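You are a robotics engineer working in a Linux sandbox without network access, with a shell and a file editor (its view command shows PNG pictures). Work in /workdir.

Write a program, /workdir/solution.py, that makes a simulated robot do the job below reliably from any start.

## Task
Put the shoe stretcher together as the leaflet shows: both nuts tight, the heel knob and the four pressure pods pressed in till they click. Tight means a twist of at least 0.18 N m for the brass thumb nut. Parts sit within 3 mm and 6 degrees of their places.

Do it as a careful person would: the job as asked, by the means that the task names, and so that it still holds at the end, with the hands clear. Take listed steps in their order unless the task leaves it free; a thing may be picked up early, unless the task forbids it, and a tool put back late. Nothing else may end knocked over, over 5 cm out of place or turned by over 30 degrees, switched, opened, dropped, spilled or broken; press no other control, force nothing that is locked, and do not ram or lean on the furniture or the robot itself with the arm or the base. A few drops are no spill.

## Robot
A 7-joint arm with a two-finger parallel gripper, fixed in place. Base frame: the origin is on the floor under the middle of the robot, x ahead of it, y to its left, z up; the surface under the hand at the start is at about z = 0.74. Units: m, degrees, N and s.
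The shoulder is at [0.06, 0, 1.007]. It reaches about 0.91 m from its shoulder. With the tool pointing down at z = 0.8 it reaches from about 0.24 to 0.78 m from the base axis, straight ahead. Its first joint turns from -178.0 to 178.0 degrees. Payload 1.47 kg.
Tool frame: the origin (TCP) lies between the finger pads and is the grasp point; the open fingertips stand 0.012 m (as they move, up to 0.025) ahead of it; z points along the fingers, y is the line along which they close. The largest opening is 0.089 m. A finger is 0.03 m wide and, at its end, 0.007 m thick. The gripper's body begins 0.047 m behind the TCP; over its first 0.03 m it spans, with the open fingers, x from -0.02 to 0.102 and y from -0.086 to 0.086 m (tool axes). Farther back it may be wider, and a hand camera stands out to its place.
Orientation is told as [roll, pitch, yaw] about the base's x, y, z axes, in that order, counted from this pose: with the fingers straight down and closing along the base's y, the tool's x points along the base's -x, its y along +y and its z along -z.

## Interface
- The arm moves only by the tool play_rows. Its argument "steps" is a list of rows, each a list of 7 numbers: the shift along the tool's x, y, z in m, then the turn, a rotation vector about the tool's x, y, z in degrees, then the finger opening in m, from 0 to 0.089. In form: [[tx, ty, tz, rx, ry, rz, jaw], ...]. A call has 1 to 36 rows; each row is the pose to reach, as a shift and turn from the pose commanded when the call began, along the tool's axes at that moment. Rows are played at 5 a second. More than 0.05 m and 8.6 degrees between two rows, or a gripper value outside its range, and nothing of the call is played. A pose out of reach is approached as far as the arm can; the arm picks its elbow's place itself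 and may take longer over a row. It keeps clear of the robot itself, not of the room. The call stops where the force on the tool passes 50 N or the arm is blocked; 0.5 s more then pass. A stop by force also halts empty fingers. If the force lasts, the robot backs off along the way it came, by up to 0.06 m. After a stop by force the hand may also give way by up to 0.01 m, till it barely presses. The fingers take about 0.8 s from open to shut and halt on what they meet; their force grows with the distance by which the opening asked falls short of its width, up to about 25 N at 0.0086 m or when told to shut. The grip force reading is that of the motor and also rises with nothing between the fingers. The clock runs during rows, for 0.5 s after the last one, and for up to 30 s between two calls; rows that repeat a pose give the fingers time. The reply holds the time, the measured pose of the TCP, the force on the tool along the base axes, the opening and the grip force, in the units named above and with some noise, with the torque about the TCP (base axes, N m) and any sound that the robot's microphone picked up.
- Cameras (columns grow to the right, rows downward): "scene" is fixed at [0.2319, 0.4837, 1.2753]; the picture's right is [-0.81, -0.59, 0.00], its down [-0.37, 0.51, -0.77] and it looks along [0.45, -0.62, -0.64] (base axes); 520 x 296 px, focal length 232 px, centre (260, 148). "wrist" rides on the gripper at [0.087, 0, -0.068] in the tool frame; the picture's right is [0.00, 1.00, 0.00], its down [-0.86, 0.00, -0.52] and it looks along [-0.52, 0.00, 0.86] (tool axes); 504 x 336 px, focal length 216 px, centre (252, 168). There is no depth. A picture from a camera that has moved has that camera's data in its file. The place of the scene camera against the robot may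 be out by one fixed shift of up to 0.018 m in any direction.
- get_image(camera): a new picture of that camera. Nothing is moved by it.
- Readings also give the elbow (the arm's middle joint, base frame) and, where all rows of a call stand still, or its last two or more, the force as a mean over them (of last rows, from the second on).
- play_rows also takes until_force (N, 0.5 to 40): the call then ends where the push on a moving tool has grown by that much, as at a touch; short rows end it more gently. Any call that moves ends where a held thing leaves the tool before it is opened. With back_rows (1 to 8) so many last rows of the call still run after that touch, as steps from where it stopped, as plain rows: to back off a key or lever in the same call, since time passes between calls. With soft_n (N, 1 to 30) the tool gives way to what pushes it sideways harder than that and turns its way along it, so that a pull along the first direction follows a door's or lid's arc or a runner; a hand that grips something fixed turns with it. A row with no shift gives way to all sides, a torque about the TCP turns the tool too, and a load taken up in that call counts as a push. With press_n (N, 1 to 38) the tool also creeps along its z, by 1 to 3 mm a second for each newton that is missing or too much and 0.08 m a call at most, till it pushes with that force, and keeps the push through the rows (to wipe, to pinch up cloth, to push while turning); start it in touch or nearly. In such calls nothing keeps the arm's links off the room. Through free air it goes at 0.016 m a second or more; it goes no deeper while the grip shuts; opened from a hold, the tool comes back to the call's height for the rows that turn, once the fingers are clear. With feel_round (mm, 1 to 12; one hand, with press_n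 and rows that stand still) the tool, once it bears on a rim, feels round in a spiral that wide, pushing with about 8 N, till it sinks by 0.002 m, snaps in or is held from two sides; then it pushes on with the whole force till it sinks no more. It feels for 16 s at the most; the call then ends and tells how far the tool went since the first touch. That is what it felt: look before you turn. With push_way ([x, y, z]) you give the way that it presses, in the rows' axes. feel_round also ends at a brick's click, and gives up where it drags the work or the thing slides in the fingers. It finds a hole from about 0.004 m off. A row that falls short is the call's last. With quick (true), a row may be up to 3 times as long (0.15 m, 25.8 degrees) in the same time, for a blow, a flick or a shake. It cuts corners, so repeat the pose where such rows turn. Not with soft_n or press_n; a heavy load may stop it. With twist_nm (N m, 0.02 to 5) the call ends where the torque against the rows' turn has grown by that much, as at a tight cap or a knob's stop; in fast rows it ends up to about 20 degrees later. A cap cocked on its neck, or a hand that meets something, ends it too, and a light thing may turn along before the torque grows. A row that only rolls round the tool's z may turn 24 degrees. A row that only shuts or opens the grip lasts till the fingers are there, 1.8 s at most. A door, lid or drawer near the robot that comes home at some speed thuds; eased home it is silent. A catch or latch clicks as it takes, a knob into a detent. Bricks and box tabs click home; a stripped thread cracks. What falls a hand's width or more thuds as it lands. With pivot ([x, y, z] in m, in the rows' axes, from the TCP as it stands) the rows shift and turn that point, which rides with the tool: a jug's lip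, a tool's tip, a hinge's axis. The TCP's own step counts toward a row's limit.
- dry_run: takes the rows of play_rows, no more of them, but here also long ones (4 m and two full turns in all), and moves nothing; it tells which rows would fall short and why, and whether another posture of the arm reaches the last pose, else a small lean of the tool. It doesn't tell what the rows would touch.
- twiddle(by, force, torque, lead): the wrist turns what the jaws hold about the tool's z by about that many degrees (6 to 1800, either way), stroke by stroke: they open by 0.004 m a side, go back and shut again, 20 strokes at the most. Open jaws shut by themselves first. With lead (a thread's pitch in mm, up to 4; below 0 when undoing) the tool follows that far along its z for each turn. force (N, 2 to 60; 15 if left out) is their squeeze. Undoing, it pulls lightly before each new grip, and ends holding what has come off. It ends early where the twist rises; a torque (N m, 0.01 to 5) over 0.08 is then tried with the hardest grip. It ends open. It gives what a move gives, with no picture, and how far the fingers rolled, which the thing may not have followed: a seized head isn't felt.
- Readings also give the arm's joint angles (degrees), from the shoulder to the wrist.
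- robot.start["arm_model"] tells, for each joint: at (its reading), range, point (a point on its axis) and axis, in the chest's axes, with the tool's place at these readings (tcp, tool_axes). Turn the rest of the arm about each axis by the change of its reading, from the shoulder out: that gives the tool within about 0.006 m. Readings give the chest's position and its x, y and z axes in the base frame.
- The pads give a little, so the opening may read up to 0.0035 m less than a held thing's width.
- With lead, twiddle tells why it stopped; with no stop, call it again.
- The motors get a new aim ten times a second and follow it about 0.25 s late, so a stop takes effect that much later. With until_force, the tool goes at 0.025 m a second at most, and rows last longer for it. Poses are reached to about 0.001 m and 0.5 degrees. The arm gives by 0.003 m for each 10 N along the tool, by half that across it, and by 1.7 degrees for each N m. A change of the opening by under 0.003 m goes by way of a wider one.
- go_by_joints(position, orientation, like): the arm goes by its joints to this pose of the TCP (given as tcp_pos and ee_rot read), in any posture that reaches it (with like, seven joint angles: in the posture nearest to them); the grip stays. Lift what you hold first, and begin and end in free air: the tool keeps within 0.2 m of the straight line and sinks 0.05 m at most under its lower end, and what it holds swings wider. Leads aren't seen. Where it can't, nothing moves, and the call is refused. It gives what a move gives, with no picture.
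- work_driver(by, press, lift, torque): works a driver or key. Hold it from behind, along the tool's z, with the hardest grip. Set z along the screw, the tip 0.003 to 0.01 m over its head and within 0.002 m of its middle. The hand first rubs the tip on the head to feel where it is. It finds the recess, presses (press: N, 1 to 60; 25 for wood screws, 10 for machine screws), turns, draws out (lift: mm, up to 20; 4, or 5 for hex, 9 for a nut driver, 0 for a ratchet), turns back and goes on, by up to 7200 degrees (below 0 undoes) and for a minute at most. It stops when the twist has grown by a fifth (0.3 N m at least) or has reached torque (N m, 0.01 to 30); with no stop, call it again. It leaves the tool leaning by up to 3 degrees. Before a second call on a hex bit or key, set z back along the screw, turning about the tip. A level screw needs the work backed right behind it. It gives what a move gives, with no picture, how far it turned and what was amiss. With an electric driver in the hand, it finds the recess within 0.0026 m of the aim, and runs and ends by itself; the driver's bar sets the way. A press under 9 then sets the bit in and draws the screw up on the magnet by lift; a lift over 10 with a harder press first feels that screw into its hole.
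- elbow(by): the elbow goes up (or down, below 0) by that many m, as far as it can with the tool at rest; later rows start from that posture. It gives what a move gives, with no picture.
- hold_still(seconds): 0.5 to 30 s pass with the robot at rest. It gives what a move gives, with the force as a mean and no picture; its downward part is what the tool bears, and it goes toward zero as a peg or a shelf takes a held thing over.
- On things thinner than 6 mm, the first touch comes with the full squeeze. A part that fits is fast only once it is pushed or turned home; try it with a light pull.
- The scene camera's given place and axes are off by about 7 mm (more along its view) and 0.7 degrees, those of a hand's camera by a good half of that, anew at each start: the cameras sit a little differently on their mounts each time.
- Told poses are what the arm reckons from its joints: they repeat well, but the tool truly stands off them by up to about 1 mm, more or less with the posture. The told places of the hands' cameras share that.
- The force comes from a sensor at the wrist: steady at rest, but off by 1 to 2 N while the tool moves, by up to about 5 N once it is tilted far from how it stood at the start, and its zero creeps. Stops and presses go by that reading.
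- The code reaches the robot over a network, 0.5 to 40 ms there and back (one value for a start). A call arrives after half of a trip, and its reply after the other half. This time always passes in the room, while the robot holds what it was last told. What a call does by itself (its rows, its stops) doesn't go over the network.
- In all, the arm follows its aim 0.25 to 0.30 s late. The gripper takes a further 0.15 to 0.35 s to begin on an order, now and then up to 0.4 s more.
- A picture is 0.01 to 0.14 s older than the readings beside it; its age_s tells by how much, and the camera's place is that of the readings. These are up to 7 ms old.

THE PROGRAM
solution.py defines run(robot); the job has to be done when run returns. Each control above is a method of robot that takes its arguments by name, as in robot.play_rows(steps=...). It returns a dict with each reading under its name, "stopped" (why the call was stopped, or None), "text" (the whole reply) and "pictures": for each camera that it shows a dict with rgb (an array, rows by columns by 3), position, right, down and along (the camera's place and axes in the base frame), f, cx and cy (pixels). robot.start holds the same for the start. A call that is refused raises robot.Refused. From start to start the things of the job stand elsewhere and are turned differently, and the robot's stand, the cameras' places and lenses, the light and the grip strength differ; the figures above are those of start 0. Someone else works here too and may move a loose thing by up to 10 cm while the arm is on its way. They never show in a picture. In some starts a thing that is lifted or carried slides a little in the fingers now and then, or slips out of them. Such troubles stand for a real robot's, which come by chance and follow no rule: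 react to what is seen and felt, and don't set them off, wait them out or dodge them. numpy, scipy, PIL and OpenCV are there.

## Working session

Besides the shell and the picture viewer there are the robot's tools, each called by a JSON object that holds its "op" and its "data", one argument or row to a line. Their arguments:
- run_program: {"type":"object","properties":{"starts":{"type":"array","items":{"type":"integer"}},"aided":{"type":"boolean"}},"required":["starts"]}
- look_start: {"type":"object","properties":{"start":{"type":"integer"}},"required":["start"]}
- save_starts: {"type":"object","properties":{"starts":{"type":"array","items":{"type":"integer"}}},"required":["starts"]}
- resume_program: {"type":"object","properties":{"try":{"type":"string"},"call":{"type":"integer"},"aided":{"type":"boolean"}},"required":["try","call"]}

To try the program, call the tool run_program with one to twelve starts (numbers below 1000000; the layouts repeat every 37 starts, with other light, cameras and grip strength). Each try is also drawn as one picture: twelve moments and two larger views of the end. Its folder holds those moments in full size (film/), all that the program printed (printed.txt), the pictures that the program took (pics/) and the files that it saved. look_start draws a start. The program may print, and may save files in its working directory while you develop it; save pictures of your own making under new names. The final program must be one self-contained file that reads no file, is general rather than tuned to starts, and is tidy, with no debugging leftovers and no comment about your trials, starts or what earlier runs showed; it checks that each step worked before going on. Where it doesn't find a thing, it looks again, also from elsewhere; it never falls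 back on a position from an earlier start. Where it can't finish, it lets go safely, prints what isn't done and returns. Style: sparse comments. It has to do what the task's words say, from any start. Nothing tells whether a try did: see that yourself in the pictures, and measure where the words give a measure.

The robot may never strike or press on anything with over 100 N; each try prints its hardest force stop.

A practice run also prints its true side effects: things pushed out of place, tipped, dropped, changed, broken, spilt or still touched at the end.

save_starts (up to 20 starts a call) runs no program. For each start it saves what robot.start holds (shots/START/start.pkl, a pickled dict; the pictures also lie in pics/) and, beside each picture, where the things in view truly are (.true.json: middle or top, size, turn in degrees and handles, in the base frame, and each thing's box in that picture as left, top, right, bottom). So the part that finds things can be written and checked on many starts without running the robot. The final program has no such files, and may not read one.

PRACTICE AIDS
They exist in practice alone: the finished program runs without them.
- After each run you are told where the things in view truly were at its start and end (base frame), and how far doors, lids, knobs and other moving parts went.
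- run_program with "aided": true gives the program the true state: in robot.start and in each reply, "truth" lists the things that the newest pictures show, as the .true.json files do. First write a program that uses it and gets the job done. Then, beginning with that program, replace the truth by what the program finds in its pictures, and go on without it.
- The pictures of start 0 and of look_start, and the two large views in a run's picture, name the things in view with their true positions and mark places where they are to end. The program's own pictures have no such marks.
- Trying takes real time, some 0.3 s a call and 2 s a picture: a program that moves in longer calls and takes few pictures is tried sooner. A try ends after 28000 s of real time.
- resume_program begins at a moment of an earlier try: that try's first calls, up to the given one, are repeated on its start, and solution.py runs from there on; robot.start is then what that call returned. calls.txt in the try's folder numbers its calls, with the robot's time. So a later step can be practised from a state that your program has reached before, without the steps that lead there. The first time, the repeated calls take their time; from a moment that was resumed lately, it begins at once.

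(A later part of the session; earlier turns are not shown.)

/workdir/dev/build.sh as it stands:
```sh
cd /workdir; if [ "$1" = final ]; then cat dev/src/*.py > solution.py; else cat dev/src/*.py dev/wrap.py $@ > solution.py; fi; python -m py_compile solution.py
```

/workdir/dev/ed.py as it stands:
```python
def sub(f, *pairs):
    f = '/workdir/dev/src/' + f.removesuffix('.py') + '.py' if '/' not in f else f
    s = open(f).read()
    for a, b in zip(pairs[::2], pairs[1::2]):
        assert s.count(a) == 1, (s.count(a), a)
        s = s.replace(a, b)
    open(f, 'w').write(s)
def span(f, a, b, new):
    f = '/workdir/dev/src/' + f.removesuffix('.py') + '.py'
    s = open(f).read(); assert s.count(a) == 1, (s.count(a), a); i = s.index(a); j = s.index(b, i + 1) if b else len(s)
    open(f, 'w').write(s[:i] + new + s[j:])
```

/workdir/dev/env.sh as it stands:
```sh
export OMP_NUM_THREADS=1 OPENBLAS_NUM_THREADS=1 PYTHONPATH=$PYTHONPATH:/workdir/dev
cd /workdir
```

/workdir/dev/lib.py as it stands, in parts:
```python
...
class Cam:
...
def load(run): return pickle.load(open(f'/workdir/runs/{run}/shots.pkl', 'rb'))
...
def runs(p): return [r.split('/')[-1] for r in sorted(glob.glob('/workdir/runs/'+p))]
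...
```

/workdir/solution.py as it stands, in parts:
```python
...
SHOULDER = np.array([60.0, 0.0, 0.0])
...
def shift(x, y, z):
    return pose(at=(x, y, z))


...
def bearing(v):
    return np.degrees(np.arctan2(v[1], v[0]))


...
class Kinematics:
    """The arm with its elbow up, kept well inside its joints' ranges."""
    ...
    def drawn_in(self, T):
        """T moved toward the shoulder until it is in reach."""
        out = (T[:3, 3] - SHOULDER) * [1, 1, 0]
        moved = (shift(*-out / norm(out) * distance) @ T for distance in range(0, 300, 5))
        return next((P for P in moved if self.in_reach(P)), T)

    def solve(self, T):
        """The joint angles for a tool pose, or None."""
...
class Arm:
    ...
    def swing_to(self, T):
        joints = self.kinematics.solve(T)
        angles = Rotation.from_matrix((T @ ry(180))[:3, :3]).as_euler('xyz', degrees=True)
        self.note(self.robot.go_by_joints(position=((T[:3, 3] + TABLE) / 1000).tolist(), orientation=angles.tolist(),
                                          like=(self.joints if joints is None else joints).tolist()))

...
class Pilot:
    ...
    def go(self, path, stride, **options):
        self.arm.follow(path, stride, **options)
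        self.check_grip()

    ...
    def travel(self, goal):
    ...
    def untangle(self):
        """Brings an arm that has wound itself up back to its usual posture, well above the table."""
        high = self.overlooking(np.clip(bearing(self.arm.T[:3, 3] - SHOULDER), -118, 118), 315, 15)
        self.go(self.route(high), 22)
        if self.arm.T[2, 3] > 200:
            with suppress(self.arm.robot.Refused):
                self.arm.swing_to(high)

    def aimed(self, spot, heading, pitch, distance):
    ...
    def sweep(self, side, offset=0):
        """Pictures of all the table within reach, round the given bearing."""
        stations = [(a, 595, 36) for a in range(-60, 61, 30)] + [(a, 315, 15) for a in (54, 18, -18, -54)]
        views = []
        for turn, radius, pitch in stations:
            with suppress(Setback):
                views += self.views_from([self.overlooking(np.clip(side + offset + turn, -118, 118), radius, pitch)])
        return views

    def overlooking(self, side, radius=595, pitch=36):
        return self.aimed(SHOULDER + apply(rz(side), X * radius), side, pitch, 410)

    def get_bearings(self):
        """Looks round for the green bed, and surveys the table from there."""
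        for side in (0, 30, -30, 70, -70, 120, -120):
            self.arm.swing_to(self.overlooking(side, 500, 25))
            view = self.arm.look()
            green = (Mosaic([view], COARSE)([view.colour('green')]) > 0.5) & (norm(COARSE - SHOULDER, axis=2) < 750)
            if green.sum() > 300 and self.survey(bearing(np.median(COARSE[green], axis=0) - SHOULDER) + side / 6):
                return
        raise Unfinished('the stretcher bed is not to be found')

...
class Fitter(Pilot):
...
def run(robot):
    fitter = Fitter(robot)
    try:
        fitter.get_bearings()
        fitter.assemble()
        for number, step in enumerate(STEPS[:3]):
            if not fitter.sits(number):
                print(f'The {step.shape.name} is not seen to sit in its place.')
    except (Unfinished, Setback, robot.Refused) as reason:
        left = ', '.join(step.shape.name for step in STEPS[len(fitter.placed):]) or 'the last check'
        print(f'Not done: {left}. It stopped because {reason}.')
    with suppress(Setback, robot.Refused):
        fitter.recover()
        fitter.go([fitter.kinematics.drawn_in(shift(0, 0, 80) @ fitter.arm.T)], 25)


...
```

```bash
cd /workdir && cat dev/src/e_world.py dev/src/g_plan.py
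```

```text
# ---------------------------------------------------------------- what lies where

CELL, HALF = 2.0, 500
PLAN = grid(SHOULDER, HALF, CELL, 0).astype(np.float32)
COARSE = PLAN[::3, ::3]
SURE = 0.5


def cell_of(points):
    cells = np.clip(np.round((np.asarray(points)[..., :2] - SHOULDER[:2]) / CELL).astype(int) + HALF, 0, 2 * HALF)
    return cells[..., 1], cells[..., 0]


def window(low, high):
    (top, left), (bottom, right) = cell_of(low), cell_of(high)
    return slice(top, bottom + 1), slice(left, right + 1)


def heights(things):
    """A map of how high the things stand."""
    result = np.zeros(PLAN.shape[:2], np.float32)
    for thing in things:
        for piece, planes in zip(thing.shape.pieces, thing.shape.planes):
            corners, planes = apply(thing.T, piece), planes @ inv(thing.T)
            area = window(corners.min(0) - CELL, corners.max(0) + CELL)
            slope = planes[:, 2] + 1e-7
            z = -(PLAN[area][..., :2] @ planes[:, :2].T + planes[:, 3] - 0.5 * norm(planes[:, :2], axis=1)) / slope
            top, bottom = z[..., slope > 0].min(2), z[..., slope < 0].max(2)
            result[area] = np.maximum(result[area], top * (top >= bottom))
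    return result


class Mosaic:
    """Averages one image for each view over the points of a level plane."""

    def __init__(self, views, plane):
        self.pixels = [np.float32(view.project(plane, np.float32(view.eye))) for view in views]
        self.seen = [sample(view.free, pixels) * (norm(plane - view.eye[:3, 3], axis=2) < 2.2 * view.eye[2, 3])
                     for view, pixels in zip(views, self.pixels)]

    def __call__(self, images):
        total = sum(sample(image, pixels) * seen for image, pixels, seen in zip(images, self.pixels, self.seen))
        return np.float32(total / np.maximum(sum(self.seen), 1))


class World:
    def __init__(self):
        self.things, self.puzzles = [], []
        self.table = np.ones(PLAN.shape[:2], bool)
        self.bare = np.zeros(PLAN.shape[:2], bool)

    def all(self, *shapes):
        return [thing for thing in self.things if thing.shape in shapes]

    def loose(self, shape):
        return [thing for thing in self.all(shape) if not thing.mounted]

    def relief(self, without=()):
        return heights([thing for thing in self.things if thing not in without])

    @staticmethod
    def move(things, change):
        for thing in things:
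            thing.T = change @ thing.T

    def leads(self, shape, last):
        """Places where such a part may be, the likeliest first."""
        groups = [[t.middle for t in self.loose(shape)],
                  [spot for colour, spot in self.puzzles if colour == shape.colour],
                  [t.middle for t in self.all(*PARTS) if t.shape.colour == shape.colour and not t.mounted],
                  [t.middle for t in self.all(LINK_REST) if shape is LINK]]
        return [spot for group in groups for spot in sorted(group, key=lambda spot: norm(spot - last))
                if norm(spot - SHOULDER) < 900]

    def free_spots(self, thing):
        """Places on the table with room for the thing, the handiest first."""
        free = cv2.morphologyEx(np.uint8(self.bare), cv2.MORPH_CLOSE, disc(12)) & (self.relief([thing]) == 0)
        for _, spot in self.puzzles:
            free[window(spot - 12, spot + 12)] = 0
        room, inland = (cv2.distanceTransform(np.uint8(area), cv2.DIST_L2, 5)[::15, ::15] * CELL - thing.shape.radius
                        for area in (free, self.table))
        places = PLAN[::15, ::15]
        cost = (norm(places - thing.middle, axis=2) + np.abs(norm(places - SHOULDER, axis=2) - 480)
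                - 4 * np.minimum(room, 70) - 1.5 * np.minimum(inland, 200))
        good = (room > 25) & (norm(places - SHOULDER, axis=2) < 680)
        return places[good][np.argsort(cost[good])][:25]

    def find_table(self, views):
        """Cuts the floor off the plan by straight lines."""
        mosaic = Mosaic(views, COARSE)
        grey, floor = (mosaic(view.colour(name) for view in views) for name in ('table', 'floor'))
        votes, points = (floor - grey).ravel(), COARSE.reshape(-1, 3)
        for _ in range(3):
            points, votes, cuts = points[votes != 0], votes[votes != 0], []
            for angle in range(360):
                gains = np.cumsum(np.bincount(((points @ rz(angle)[:3, 0] + 1600) / 4).astype(int), votes, 1))
                cuts.append((gains.max(), angle, gains.argmax() * 4 - 1596))
            gain, angle, edge = max(cuts)
            if gain < 300:
                break
            votes = votes * (points @ rz(angle)[:3, 0] > edge)
            self.table &= PLAN @ rz(angle)[:3, 0] > edge
        self.bare = self.table & (cv2.resize(grey, PLAN.shape[:2]) > 0.5)

    def find_leaflet(self, views, side):
        """It stands beyond the bed, whose bearing is side, and is known by its bright lower edge."""
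        mosaic = Mosaic(views, COARSE)
        grey, paper = (mosaic(view.colour(name) for view in views) for name in ('table', 'paper'))
        image, guesses, away = paper * self.table[::3, ::3] - grey * (1 - paper), [], COARSE - SHOULDER
        beyond = away @ rz(side)[:3, 0] > np.maximum(400, 0.68 * norm(away, axis=2))
        for yaw in side + np.arange(-60, 60, 2):
            mask = np.zeros((91, 91), np.float32)
            paint(mask, apply(rz(yaw), box((-40, 30), (-250, 250), [0]))[:, :2] / (3 * CELL) + 45, -0.6)
            paint(mask, apply(rz(yaw), box((0, 40), (-215, 215), [0]))[:, :2] / (3 * CELL) + 45, 1)
            _, score, _, (x, y) = cv2.minMaxLoc(cv2.filter2D(image, -1, mask, borderType=cv2.BORDER_CONSTANT) * beyond)
            guesses.append((score, shift(*COARSE[y, x]) @ rz(yaw)))
        score, T = max(guesses, key=lambda guess: guess[0])
        if score > 300:
            self.things.append(Thing(LEAFLET, T))
            behind = apply(T, [(0, 215, 0), (0, -215, 0), (600, 500, 0), (600, -500, 0)])
            self.table &= paint(np.zeros(self.table.shape, np.uint8), (behind - SHOULDER)[:, :2] / CELL + HALF) == 0

    def scan(self, views, centre=SHOULDER, radius=1000, afresh=None, sure=SURE,
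             colours=('red', 'steel', 'wood', 'brass', 'blue', 'orange')):
        """Brings the things within radius of centre up to date; one of colour afresh at the centre is sought anew."""
        def near(point):
            return norm((point - centre)[:2]) < radius

        def in_focus(colour, point):
            return colour == afresh and norm((point - centre)[:2]) < (150 if colour == 'red' else 45)

        former = []
        for thing in [t for t in self.things if near(t.middle) and not t.mounted and t.shape in PARTS]:
            showing = [view for view in views if view.sees(thing.middle)]
            if showing:
                again = fitted([(thing.shape, thing.T)], showing, FLAT, self.before(thing.middle, thing))
                if again.quality < 0.4 or in_focus(thing.shape.colour, thing.middle):
                    self.things.remove(thing)
                    former.append(again)
                elif len(showing) > 1:
                    thing.T = again.T
        self.puzzles = [(colour, spot) for colour, spot in self.puzzles if not near(spot)]
        area = window(centre - radius - 80, centre + radius + 80)
        mosaic = Mosaic(views, PLAN[area] + np.float32(UP * 14))
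        for colour in colours:
            if colour != 'steel':
                self.seek(colour, views, mosaic, area, near, in_focus, sure)
            elif not any(near(link.middle) or link.mounted for link in self.all(LINK)):
                self.seek_link(views, near)
        for thing in former:
            rivals = [t for t in self.things if not t.mounted and t.shape.colour == thing.shape.colour
                      and (t.shape is LINK or norm(t.middle - thing.middle) < thing.shape.radius / 2 + 5)]
            if thing.quality > 0.6 and not rivals:
                self.things.append(thing)

    def before(self, spot, but=None):
        """The parts that may hide a thing at this spot."""
        return [(t.shape, t.T) for t in self.all(*PARTS)
                if t is not but and norm((t.middle - spot)[:2]) < t.shape.radius + 35]

    def seek_link(self, views, near):
        ground, found = self.relief(), []
        for T in [T for view in views for T in hole_pairs(view, (7, 20, 58))]:
            spot = T[:3, 3]
            if near(spot) and self.table[cell_of(spot)] and ground[cell_of(spot)] < spot[2] + 20 \
                    and spot[2] < ground[window(spot - 30, spot + 30)].max() + 15:
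                found.append(self.settle([(LINK, T)], [view for view in views if view.sees(spot)], spot))
        best = max(found, key=lambda thing: thing.quality, default=None)
        if best and best.quality > SURE:
            self.things.append(best)

    def settle(self, guesses, views, spot, tumbled=()):
        """Fits the guesses as lying level, and as leaning if the pictures clearly say so."""
        def merit(thing):
            afloat = max(clearance(thing.T, part_skin(thing.shape), ground), -thing.bottom) * (close and not shiny)
            bonus = 0.03 * (thing.T[2, 2] > 0.99)
            if close and thing.shape in PLUGS and thing.T[2, 2] < -0.5:
                bonus = 0.3 * (judge(STEM, thing.T, views, others).quality - 0.25)
            return thing.quality - 0.07 * np.clip(afloat - 1, 0, 3) + bonus

        if not views or not guesses:
            return Thing(None, None)
        others, ground = self.before(spot), cv2.dilate(self.relief(), disc(1))
        close, shiny = len(views) > 1 and views[0].eye[2, 3] < 300, guesses[0][0] is SPINDLE
        best = fitted(guesses, views, FLAT if shiny or len(views) < 2 else LEVEL, others, merit=merit)
        if close and best.shape in PLUGS:
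            cap = apply(best.T, UP * 14)
            ends_up = [(best.shape, shift(*cap) @ ry(tilt) @ shift(0, 0, -14)) for tilt in (0, 180)]
            best = max(best, fitted(ends_up, views, LEVEL, others, merit=merit), key=merit)
        if close and best.shape in PARTS:
            leaning = fitted([(best.shape, best.T), *tumbled], views, FREE, others, merit=merit)
            if merit(leaning) > merit(best) + (0.11 if shiny else 0.05):
                return leaning
        if best.bottom < 2.5 or best.shape not in PARTS:
            T = shift(0, 0, -best.bottom) @ best.T
            best = judge(best.shape, refine(best.shape, T, views, FLAT, (3, 2), others), views, others)
        return best

    def seek(self, colour, views, mosaic, area, near, in_focus, sure):
        """Explains the patches of one colour, the largest first."""
        done = ~self.table[area]
        shapes = [shape for shape in SHAPES if shape.colour == colour]
        for _ in range(14):
            known = self.all(*shapes, LEAFLET, *[LINK, SPINDLE] * (colour == 'wood'))
            open_to = [view.free * (1 - view.cover(known)) for view in views]
            share = mosaic(view.colour(colour) * free for view, free in zip(views, open_to))
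            patches = cv2.morphologyEx(np.uint8((share > 0.3) & ~done), cv2.MORPH_OPEN, disc(2))
            _, labels, stats, centres = cv2.connectedComponentsWithStats(cv2.dilate(patches, disc(2)))
            spots = PLAN[area][0, 0] + np.c_[centres * CELL, np.full(len(centres), 14)]
            order = [k for k in np.argsort(-stats[:, 4]) if k and near(spots[k])]
            if not order:
                return
            spot, size = spots[order[0]], stats[order[0], 2:4].max() * CELL
            showing = sorted((k for k, view in enumerate(views) if view.sees(spot)),
                             key=lambda k: norm(views[k].eye[:3, 3] - spot))[:3]
            seen = [views[k] for k in showing]
            evidence = [(2 * views[k].colour(colour) - 1) * open_to[k] for k in showing]
            at_large = [shape for shape in shapes if sum(t.mounted for t in self.all(shape)) <= (shape in PAIRS)]
            thing = self.identify(at_large, seen, evidence, spot, size, in_focus(colour, spot))
            if thing.shape is BED:
                return self.things.append(thing)
            needed = sure if in_focus(colour, spot) else SURE
            if thing.quality > needed and all(norm(thing.middle - other.middle) > 9 for other in self.all(*shapes)):
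                self.things.append(thing)
            else:
                done |= labels == order[0]
                self.puzzles.append((colour, spot))

    def identify(self, shapes, views, evidence, spot, size, thorough):
        relief = self.relief()
        levels = [np.median(relief[window(spot - 12, spot + 12)])]
        if thorough:
            levels += [*np.percentile(relief[window(spot - size / 2 - 5, spot + size / 2 + 5)], (70, 93))]
        levels = {0, *(3 * round(z / 3) for z in levels if 5 < z < 75)}

        def guesses(rests_of, count):
            found = []
            for shape in shapes:
                poses = [shift(0, 0, z) @ rest for z in levels for rest in rests_of(shape)]
                poses += CRADLED * (shape is SPINDLE)
                if views and (shape.radius < size + 25 or shape is SPINDLE):
                    found += matches(shape, poses if shape in PARTS else shape.rests, views, evidence, spot[:2],
                                     size / 2 + 10 + max(levels) / 2)
            found = [match for match in found if any(view.sees(apply(match[2], match[1].middle)) for view in views)]
            found.sort(key=lambda match: -match[0])
            kinds = [match[1] for match in found]
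            return [(shape, T) for k, (score, shape, T) in enumerate(found)
                    if score > 0.5 * found[0][0] and (k < count or shape not in kinds[:k])]

        if not thorough:
            thing = self.settle(guesses(lambda shape: shape.rests[:1], 12), views, spot)
            if thing.quality > 0.62:
                return thing
        level = guesses(lambda shape: shape.rests + shape.perches, 12 + 6 * len(levels))
        thing = self.settle(level, views, spot)
        if thorough and thing.quality < 0.75 and SPINDLE not in shapes:
            thing = self.settle(level, views, spot, guesses(tumbles, 24))
        return thing


# ---------------------------------------------------------------- choosing grips

REGRIP = 4.0


@cache
def holds(shape):
    """Every way to hold a part: the tool's pose in the part's frame, the width held, and a cost."""
    poses, widths, costs = [], [], []
    for rank, (corners, axis, width) in enumerate(shape.grips):
        middle = corners.mean(0)
        patch = np.unique(np.vstack(corners[:, None] + corners) / 2, axis=0)
        sides = [*range(-12, 13, 2), *[-24, -18, 18, 24] * int(np.ptp(corners) > 18)]
        offsets = box(sides, [0], np.arange(-6, 14, 1.5) - tip(width))
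        for sign, angle in product((1, -1), range(0, 360, 5)):
            turn = swing(Y, axis) @ ry(angle) @ rz(90 - 90 * sign)
            on_pad = (patch - middle) @ turn[:3, :3] - offsets[:, None]
            depth = np.minimum(15 - np.abs(on_pad[..., 0]), tip(width) - on_pad[..., 2]).max(1)
            nearest = ((shape.points - middle) @ turn[:3, 2]).min() - offsets[:, 2]
            good = (depth >= 3) & (nearest > -41)
            block = np.tile(turn, (good.sum(), 1, 1))
            block[:, :3, 3] = middle + offsets[good] @ turn[:3, :3].T
            poses.append(block)
            widths.append(np.full(len(block), width))
            blind = 1.0 * (shape is SPINDLE and turn[0, 0] > 0)
            costs.append(16 / depth[good] + 0.06 * (np.abs(offsets[good, 0]) + offsets[good, 2] + tip(width))
                         + blind + 0.8 * (rank > 0))
    return np.vstack(poses), np.concatenate(widths), np.concatenate(costs)


def strain(shape, T, relief=None):
    """What each hold costs, by the hand's slant, with the part at T; infinite where the hand has no room."""
    poses, widths, _ = holds(shape)
    up = T[2] @ poses
    pitch, roll = np.degrees(np.arctan2(up[:, 0], -up[:, 2])), np.degrees(np.arcsin(np.clip(up[:, 1], -1, 1)))
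    cost = 0.025 * np.abs(pitch) + 0.05 * np.maximum(pitch - 55, 0) + 0.06 * np.abs(roll)
    cost[(pitch < -38) | (pitch > 68) | (np.abs(roll) > 57)] = np.inf
    for width in set(widths):
        index = np.flatnonzero((widths == width) & np.isfinite(cost))
        pieces = fingers(width + 4)
        tips = np.vstack([box((-15.5, -8, 0, 8, 15.5), np.unique(p[:, 1]), [tip(width)]) for p in pieces[:2]])
        body = np.vstack(pieces[4:] + PALM)
        room = np.minimum((up[index, :3] @ tips.T).min(1) - 1.2, (up[index, :3] @ body.T).min(1) - 5) + up[index, 3]
        cost[index[room < 0]] = np.inf
        if relief is not None:
            index = index[room >= 0]
            tools = T @ poses[index]
            points = tips @ tools[:, :3, :3].transpose(0, 2, 1) + tools[:, None, :3, 3]
            cost[index[(points[..., 2] - relief[cell_of(points)]).min(1) < 1]] = np.inf
    return cost


def alike(shape, T):
    """The poses that are the same as T for a part with this symmetry."""
    poses = [T @ twin for twin in shape.twins]
    if shape.axis is None:
        return poses
    if abs(T[2, :3] @ shape.axis) > 0.97:
        return [P @ pose(shape.axis * spin) for P in poses for spin in range(0, 360, 15)]
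    side, spins = np.cross(Y, shape.axis), (0, -12, 12, 180, 168, 192)
    return [P @ pose(shape.axis * (bearing([P[2, :3] @ side, P[2, 1]]) + spin)) for P in poses for spin in spins]


def pinches(shape, T):
    """Rough grips from above on any portion of a part, as tool pose and width, the surest first."""
    points, balance = apply(T, part_skin(shape, 1.5 + shape.radius / 80)), apply(T, shape.grips[0][0].mean(0))
    lengthwise, options = bearing(np.linalg.eigh(np.cov(points[:, :2].T))[1][:, 1]), []
    for yaw, pitch in product(range(0, 360, 15), (0, 30)):
        frame = shift(*balance) @ rz(lengthwise + yaw) @ ry(-pitch) @ DOWN
        local = apply(inv(frame), points)
        for x in np.linspace(local[:, 0].min() - 8, local[:, 0].max() + 8, 20):
            band = local[np.abs(local[:, 0] - x) < 17]
            for depth in (*range(4, 12), 12, 14, 17, 20, 24):
                z = band[:, 2].min() + depth
                held, near = band[(np.abs(band[:, 0] - x) < 14) & (band[:, 2] < z - 1)], band[band[:, 2] < z + 2]
                if len(held) < 8:
                    continue
                low, high = held[:, 1].min(), held[:, 1].max()
                width, flare = high - low, np.ptp(near[:, 1]) - high + low
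                a, b = held[held[:, 1] < low + 0.7].mean(0), held[held[:, 1] > high - 0.7].mean(0)
                if 4 < width < 70 and flare < 2:
                    cost = flare + (between(b - a, Y) / 15) ** 2 + norm(a + b) / shape.radius + 12 / depth + pitch / 40
                    cost += abs(a[0] + b[0] - 2 * x) / 30 + abs(low + high) / 50 + (norm(a + b) / 70) ** 2
                    options.append((cost, frame @ shift(x, (low + high) / 2, z - tip(width)), width))
    return [option[1:] for option in sorted(options, key=lambda option: option[0])]


def tried_before(tools, shunned):
    """How many of the grips that failed each tool pose resembles."""
    return sum((norm(tools[..., :3, 3] - tool[:3, 3], axis=-1) < 8) & (abs(tools[..., :3, 1] @ tool[:3, 1]) > 0.9)
               for tool in shunned)


class Planner:
    """Finds a grip that takes a part to its seat, or else to a spot where it can be gripped better."""

    def __init__(self, world, kinematics, thing, seat):
        self.world, self.kinematics, self.thing, self.shape = world, kinematics, thing, thing.shape
        self.relief = cv2.dilate(world.relief([thing]), disc(1))
        self.poses, self.widths, self.costs = holds(self.shape)
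        self.seats = [(T, self.usable(T) * (4 if self.shape.radius < 60 else 10)) for T in alike(self.shape, seat)]
        direct = np.min([cost for _, cost in self.seats], axis=0)
        direct[direct > direct.min() + 2.6] = np.inf
        rests = [strain(self.shape, rest) for rest in self.shape.rests]
        landings = [(strain(self.shape, T) + REGRIP, rest) for T, rest in self.shape.landings]
        onward = np.full(len(rests), np.inf)
        for _ in range(4):
            self.ends = np.array([direct] + [cost + onward[rest] for cost, rest in landings])
            totals = [rest + self.costs + self.ends.min(0) for rest in rests]
            onward, self.next_holds = np.min(totals, axis=1), np.argmin(totals, axis=1)

    def usable(self, T):
        cost = strain(self.shape, T, self.relief)
        index = np.flatnonzero(np.isfinite(cost))
        cost[index[~self.kinematics.in_reach(shift(0, 0, LIFT) @ T @ self.poses[index])]] = np.inf
        return cost

    def room(self, tool, width):
        """How wide the fingers can open round something of this width; 0 if the hand cannot be there."""
        gaps = (int(width) + more for more in (4, 8, 13))
        fits = list(takewhile(lambda gap: clearance(tool, hand_skin(gap), self.relief) > 0.5, gaps))
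        if fits and all(self.kinematics.solve(shift(0, 0, z) @ tool) is not None for z in (0, LIFT)):
            return max(fits)
        return 0

    def opening(self, T, hold):
        return self.room(T @ self.poses[hold], self.widths[hold])

    def end_for(self, end, hold, T):
        """Where the part, taken from T, can be let go, and how wide the fingers may open there."""
        def turning(P):
            heading = wrap(bearing((P @ self.poses[hold])[:3, 0]) - bearing(P[:3, 3] - SHOULDER))
            return norm(turn_of(inv(T) @ P)) + abs(heading)

        def leads_on(P):
            return apart(T, P) > 25 and self.opening(P @ inv(landing) @ self.shape.rests[rest], self.next_holds[rest])

        landing, rest = self.shape.landings[end - 1]
        if end == 0:
            groups = [[seat for seat, cost in self.seats if cost[hold] < self.ends[0, hold] + 0.5]]
        else:
            groups = [[shift(*spot) @ rz(yaw) @ landing for yaw in range(0, 360, 30)]
                      for spot in self.world.free_spots(self.thing)]
        makeshift = None
        for places in groups:
            found = [(place, self.opening(place, hold)) for place in sorted(places, key=turning)]
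            for place, gap in sorted(found, key=lambda option: -option[1]):
                if gap and (end == 0 or leads_on(place)):
                    return place, gap
                if gap and between(T[2, :3], place[2, :3]) > 20:
                    makeshift = makeshift or (place, gap)
        return makeshift

    def plan(self, shunned, aside):
        starts, options = alike(self.shape, self.thing.T), []
        for k, T in enumerate(starts):
            tools = T @ self.poses
            heading = np.degrees(np.arctan2(tools[:, 1, 0], tools[:, 0, 0])) - bearing(T[:3, 3] - SHOULDER)
            failed = tried_before(tools, shunned)
            total = self.usable(T) + self.costs + self.ends + 0.003 * np.abs(wrap(heading))
            total += np.where(failed > 2, np.inf, 3 * failed)
            if aside:
                total[0] = np.inf
            options += [(total[end, hold], k, end, hold) for end, hold in np.argwhere(total < total.min() + 12)]
        failures = [0] * len(self.ends)
        for _, k, end, hold in sorted(options)[:20000]:
            gap = failures[end] < 25 and self.opening(starts[k], hold)
            found = gap and self.end_for(end, hold, starts[k])
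            if found:
                return Plan(starts[k], self.poses[hold], self.widths[hold], gap, *found, end == 0)
            failures[end] += bool(gap) * (1 if end == 0 else 5)
        return self.rough_plan(shunned)

    def rough_plan(self, shunned):
        """Any grip that gets the part out of a tight spot."""
        for tool, width in sorted(pinches(self.shape, self.thing.T), key=lambda pinch: tried_before(pinch[0], shunned)):
            if gap := self.room(tool, width):
                return Plan(self.thing.T, inv(self.thing.T) @ tool, width, gap, None, gap, False)
        raise Setback('there is no way to grip it')


Plan = namedtuple('Plan', 'start hold width gap end end_gap seats')
```

```bash
cd /workdir && . dev/env.sh && python - <<'E'
from ed import *
sub('h_pilot', """            self.arm.swing_to(self.overlooking(side, 500, 25))
""", """            with suppress(self.arm.robot.Refused):
                self.arm.swing_to(self.overlooking(side, 500, 25))
""")
sub('i_job', "    except (Unfinished, Setback, robot.Refused) as reason:", "    except Exception as reason:")
sub('g_plan', """

Plan = namedtuple('Plan', 'start hold width gap end end_gap seats')
""", "", """REGRIP = 4.0
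""", """Plan = namedtuple('Plan', 'start hold width gap end end_gap seats')
REGRIP = 4.0
""")
E
tail -5 dev/src/g_plan.py | cat -A | cut -c1-80; sh dev/build.sh final; wc -l solution.py; grep -n "open(\|truth\|print(" solution.py; grep -c "#" solution.py; ls runs/028_start92 | head -20; sed -n '270,280p' runs/028_start92/calls.txt | cut -c1-260; grep -c snap runs/028_start92/calls.txt; ls runs/028_start92/pics | tail -4
```

```text
            if gap := self.room(tool, width):$
                return Plan(self.thing.T, inv(self.thing.T) @ tool, width, gap, 
        raise Setback('there is no way to grip it')$
$
$
1755 solution.py
1568:            print('A thumb nut is as tight as the fingers can turn it, which may be less than is asked.')
1749:                print(f'The {step.shape.name} is not seen to sit in its place.')
1752:        print(f'Not done: {left}. It stopped because {reason}.')
11
calls.txt
film
film.png
log.txt
pics
printed.txt
shots.pk
solution.py
state29.pk
state60.pk
270 606.8 s play_rows
271 607.8 s play_rows
272 609.5 s play_rows
273 611.5 s play_rows
274 621.2 s play_rows
275 622.8 s play_rows
276 623.7 s play_rows
277 625.5 s play_rows
278 627.2 s play_rows
279 636.6 s play_rows
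280 638.1 s play_rows
0
731_wrist.json
731_wrist.png
733_wrist.json
733_wrist.png
```

```bash
cd /workdir && . dev/env.sh && python - <<'E'
from ed import *
sub('h_pilot', "self.overlooking(np.clip(bearing(self.arm.T[:3, 3] - SHOULDER), -118, 118), 315, 15)", "self.overlooking(bearing(self.arm.T[:3, 3] - SHOULDER), 315, 15)",
 "self.overlooking(np.clip(side + offset + turn, -118, 118), radius, pitch)", "self.overlooking(side + offset + turn, radius, pitch)",
 """    def overlooking(self, side, radius=595, pitch=36):
""", """    def overlooking(self, side, radius, pitch):
        side = np.clip(side, -118, 118)
""")
sub('i_job', "        fitter.go([fitter.kinematics.drawn_in(shift(0, 0, 80) @ fitter.arm.T)], 25)", "        fitter.travel(fitter.overlooking(bearing(fitter.arm.T[:3, 3] - SHOULDER), 450, 22))")
E
grep -n "overlooking" dev/src/*.py | cut -c1-170; python - <<'E'
exec(open('/workdir/dev/lib.py').read())
for r in runs('028*'):
    st=pickle.load(open(sorted(glob.glob(f'/workdir/runs/{r}/state*.pk'))[0],'rb'))
    K=Kinematics.__new__(Kinematics); K.__dict__=st['K']
    F=Fitter.__new__(Fitter); F.arm=Cam(st['mount'])
    print(r,[K.solve(F.overlooking(s,450,22)) is not None for s in (-130,-60,0,50,130)], F.overlooking(0,450,22)[:3,3])
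E
sh dev/build.sh final; awk 'length>120' solution.py; tail -18 solution.py; cp -r dev/src dev/src_029
```

```text
dev/src/h_pilot.py:68:        high = self.overlooking(bearing(self.arm.T[:3, 3] - SHOULDER), 315, 15)
dev/src/h_pilot.py:111:                views += self.views_from([self.overlooking(side + offset + turn, radius, pitch)])
dev/src/h_pilot.py:114:    def overlooking(self, side, radius, pitch):
dev/src/h_pilot.py:122:                self.arm.swing_to(self.overlooking(side, 500, 25))
dev/src/i_job.py:358:        fitter.travel(fitter.overlooking(bearing(fitter.arm.T[:3, 3] - SHOULDER), 450, 22))
028_start100 [True, True, True, True, True] [522.59  -2.8  310.66]
028_start92 [True, True, True, True, True] [520.01  -0.28 305.9 ]
028_start93 [True, True, True, True, True] [515.34  -0.03 312.56]
028_start94 [True, True, True, True, True] [520.41   5.5  312.84]
028_start95 [True, True, True, True, True] [522.8   -1.76 305.3 ]
028_start96 [True, True, True, True, True] [518.53   0.15 311.6 ]
028_start97 [True, True, True, True, True] [517.36   1.66 300.45]
028_start98 [True, True, True, True, True] [523.23  -1.73 307.27]
028_start99 [True, True, True, True, True] [515.12  -1.49 307.  ]
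                    self.bring(step, aside=True)
        raise Unfinished('it does not stay in its place')


def run(robot):
    fitter = Fitter(robot)
    try:
        fitter.get_bearings()
        fitter.assemble()
        for number, step in enumerate(STEPS[:3]):
            if not fitter.sits(number):
                print(f'The {step.shape.name} is not seen to sit in its place.')
    except Exception as reason:
        left = ', '.join(step.shape.name for step in STEPS[len(fitter.placed):]) or 'the last check'
        print(f'Not done: {left}. It stopped because {reason}.')
    with suppress(Setback, robot.Refused):
        fitter.recover()
        fitter.travel(fitter.overlooking(bearing(fitter.arm.T[:3, 3] - SHOULDER), 450, 22))
```

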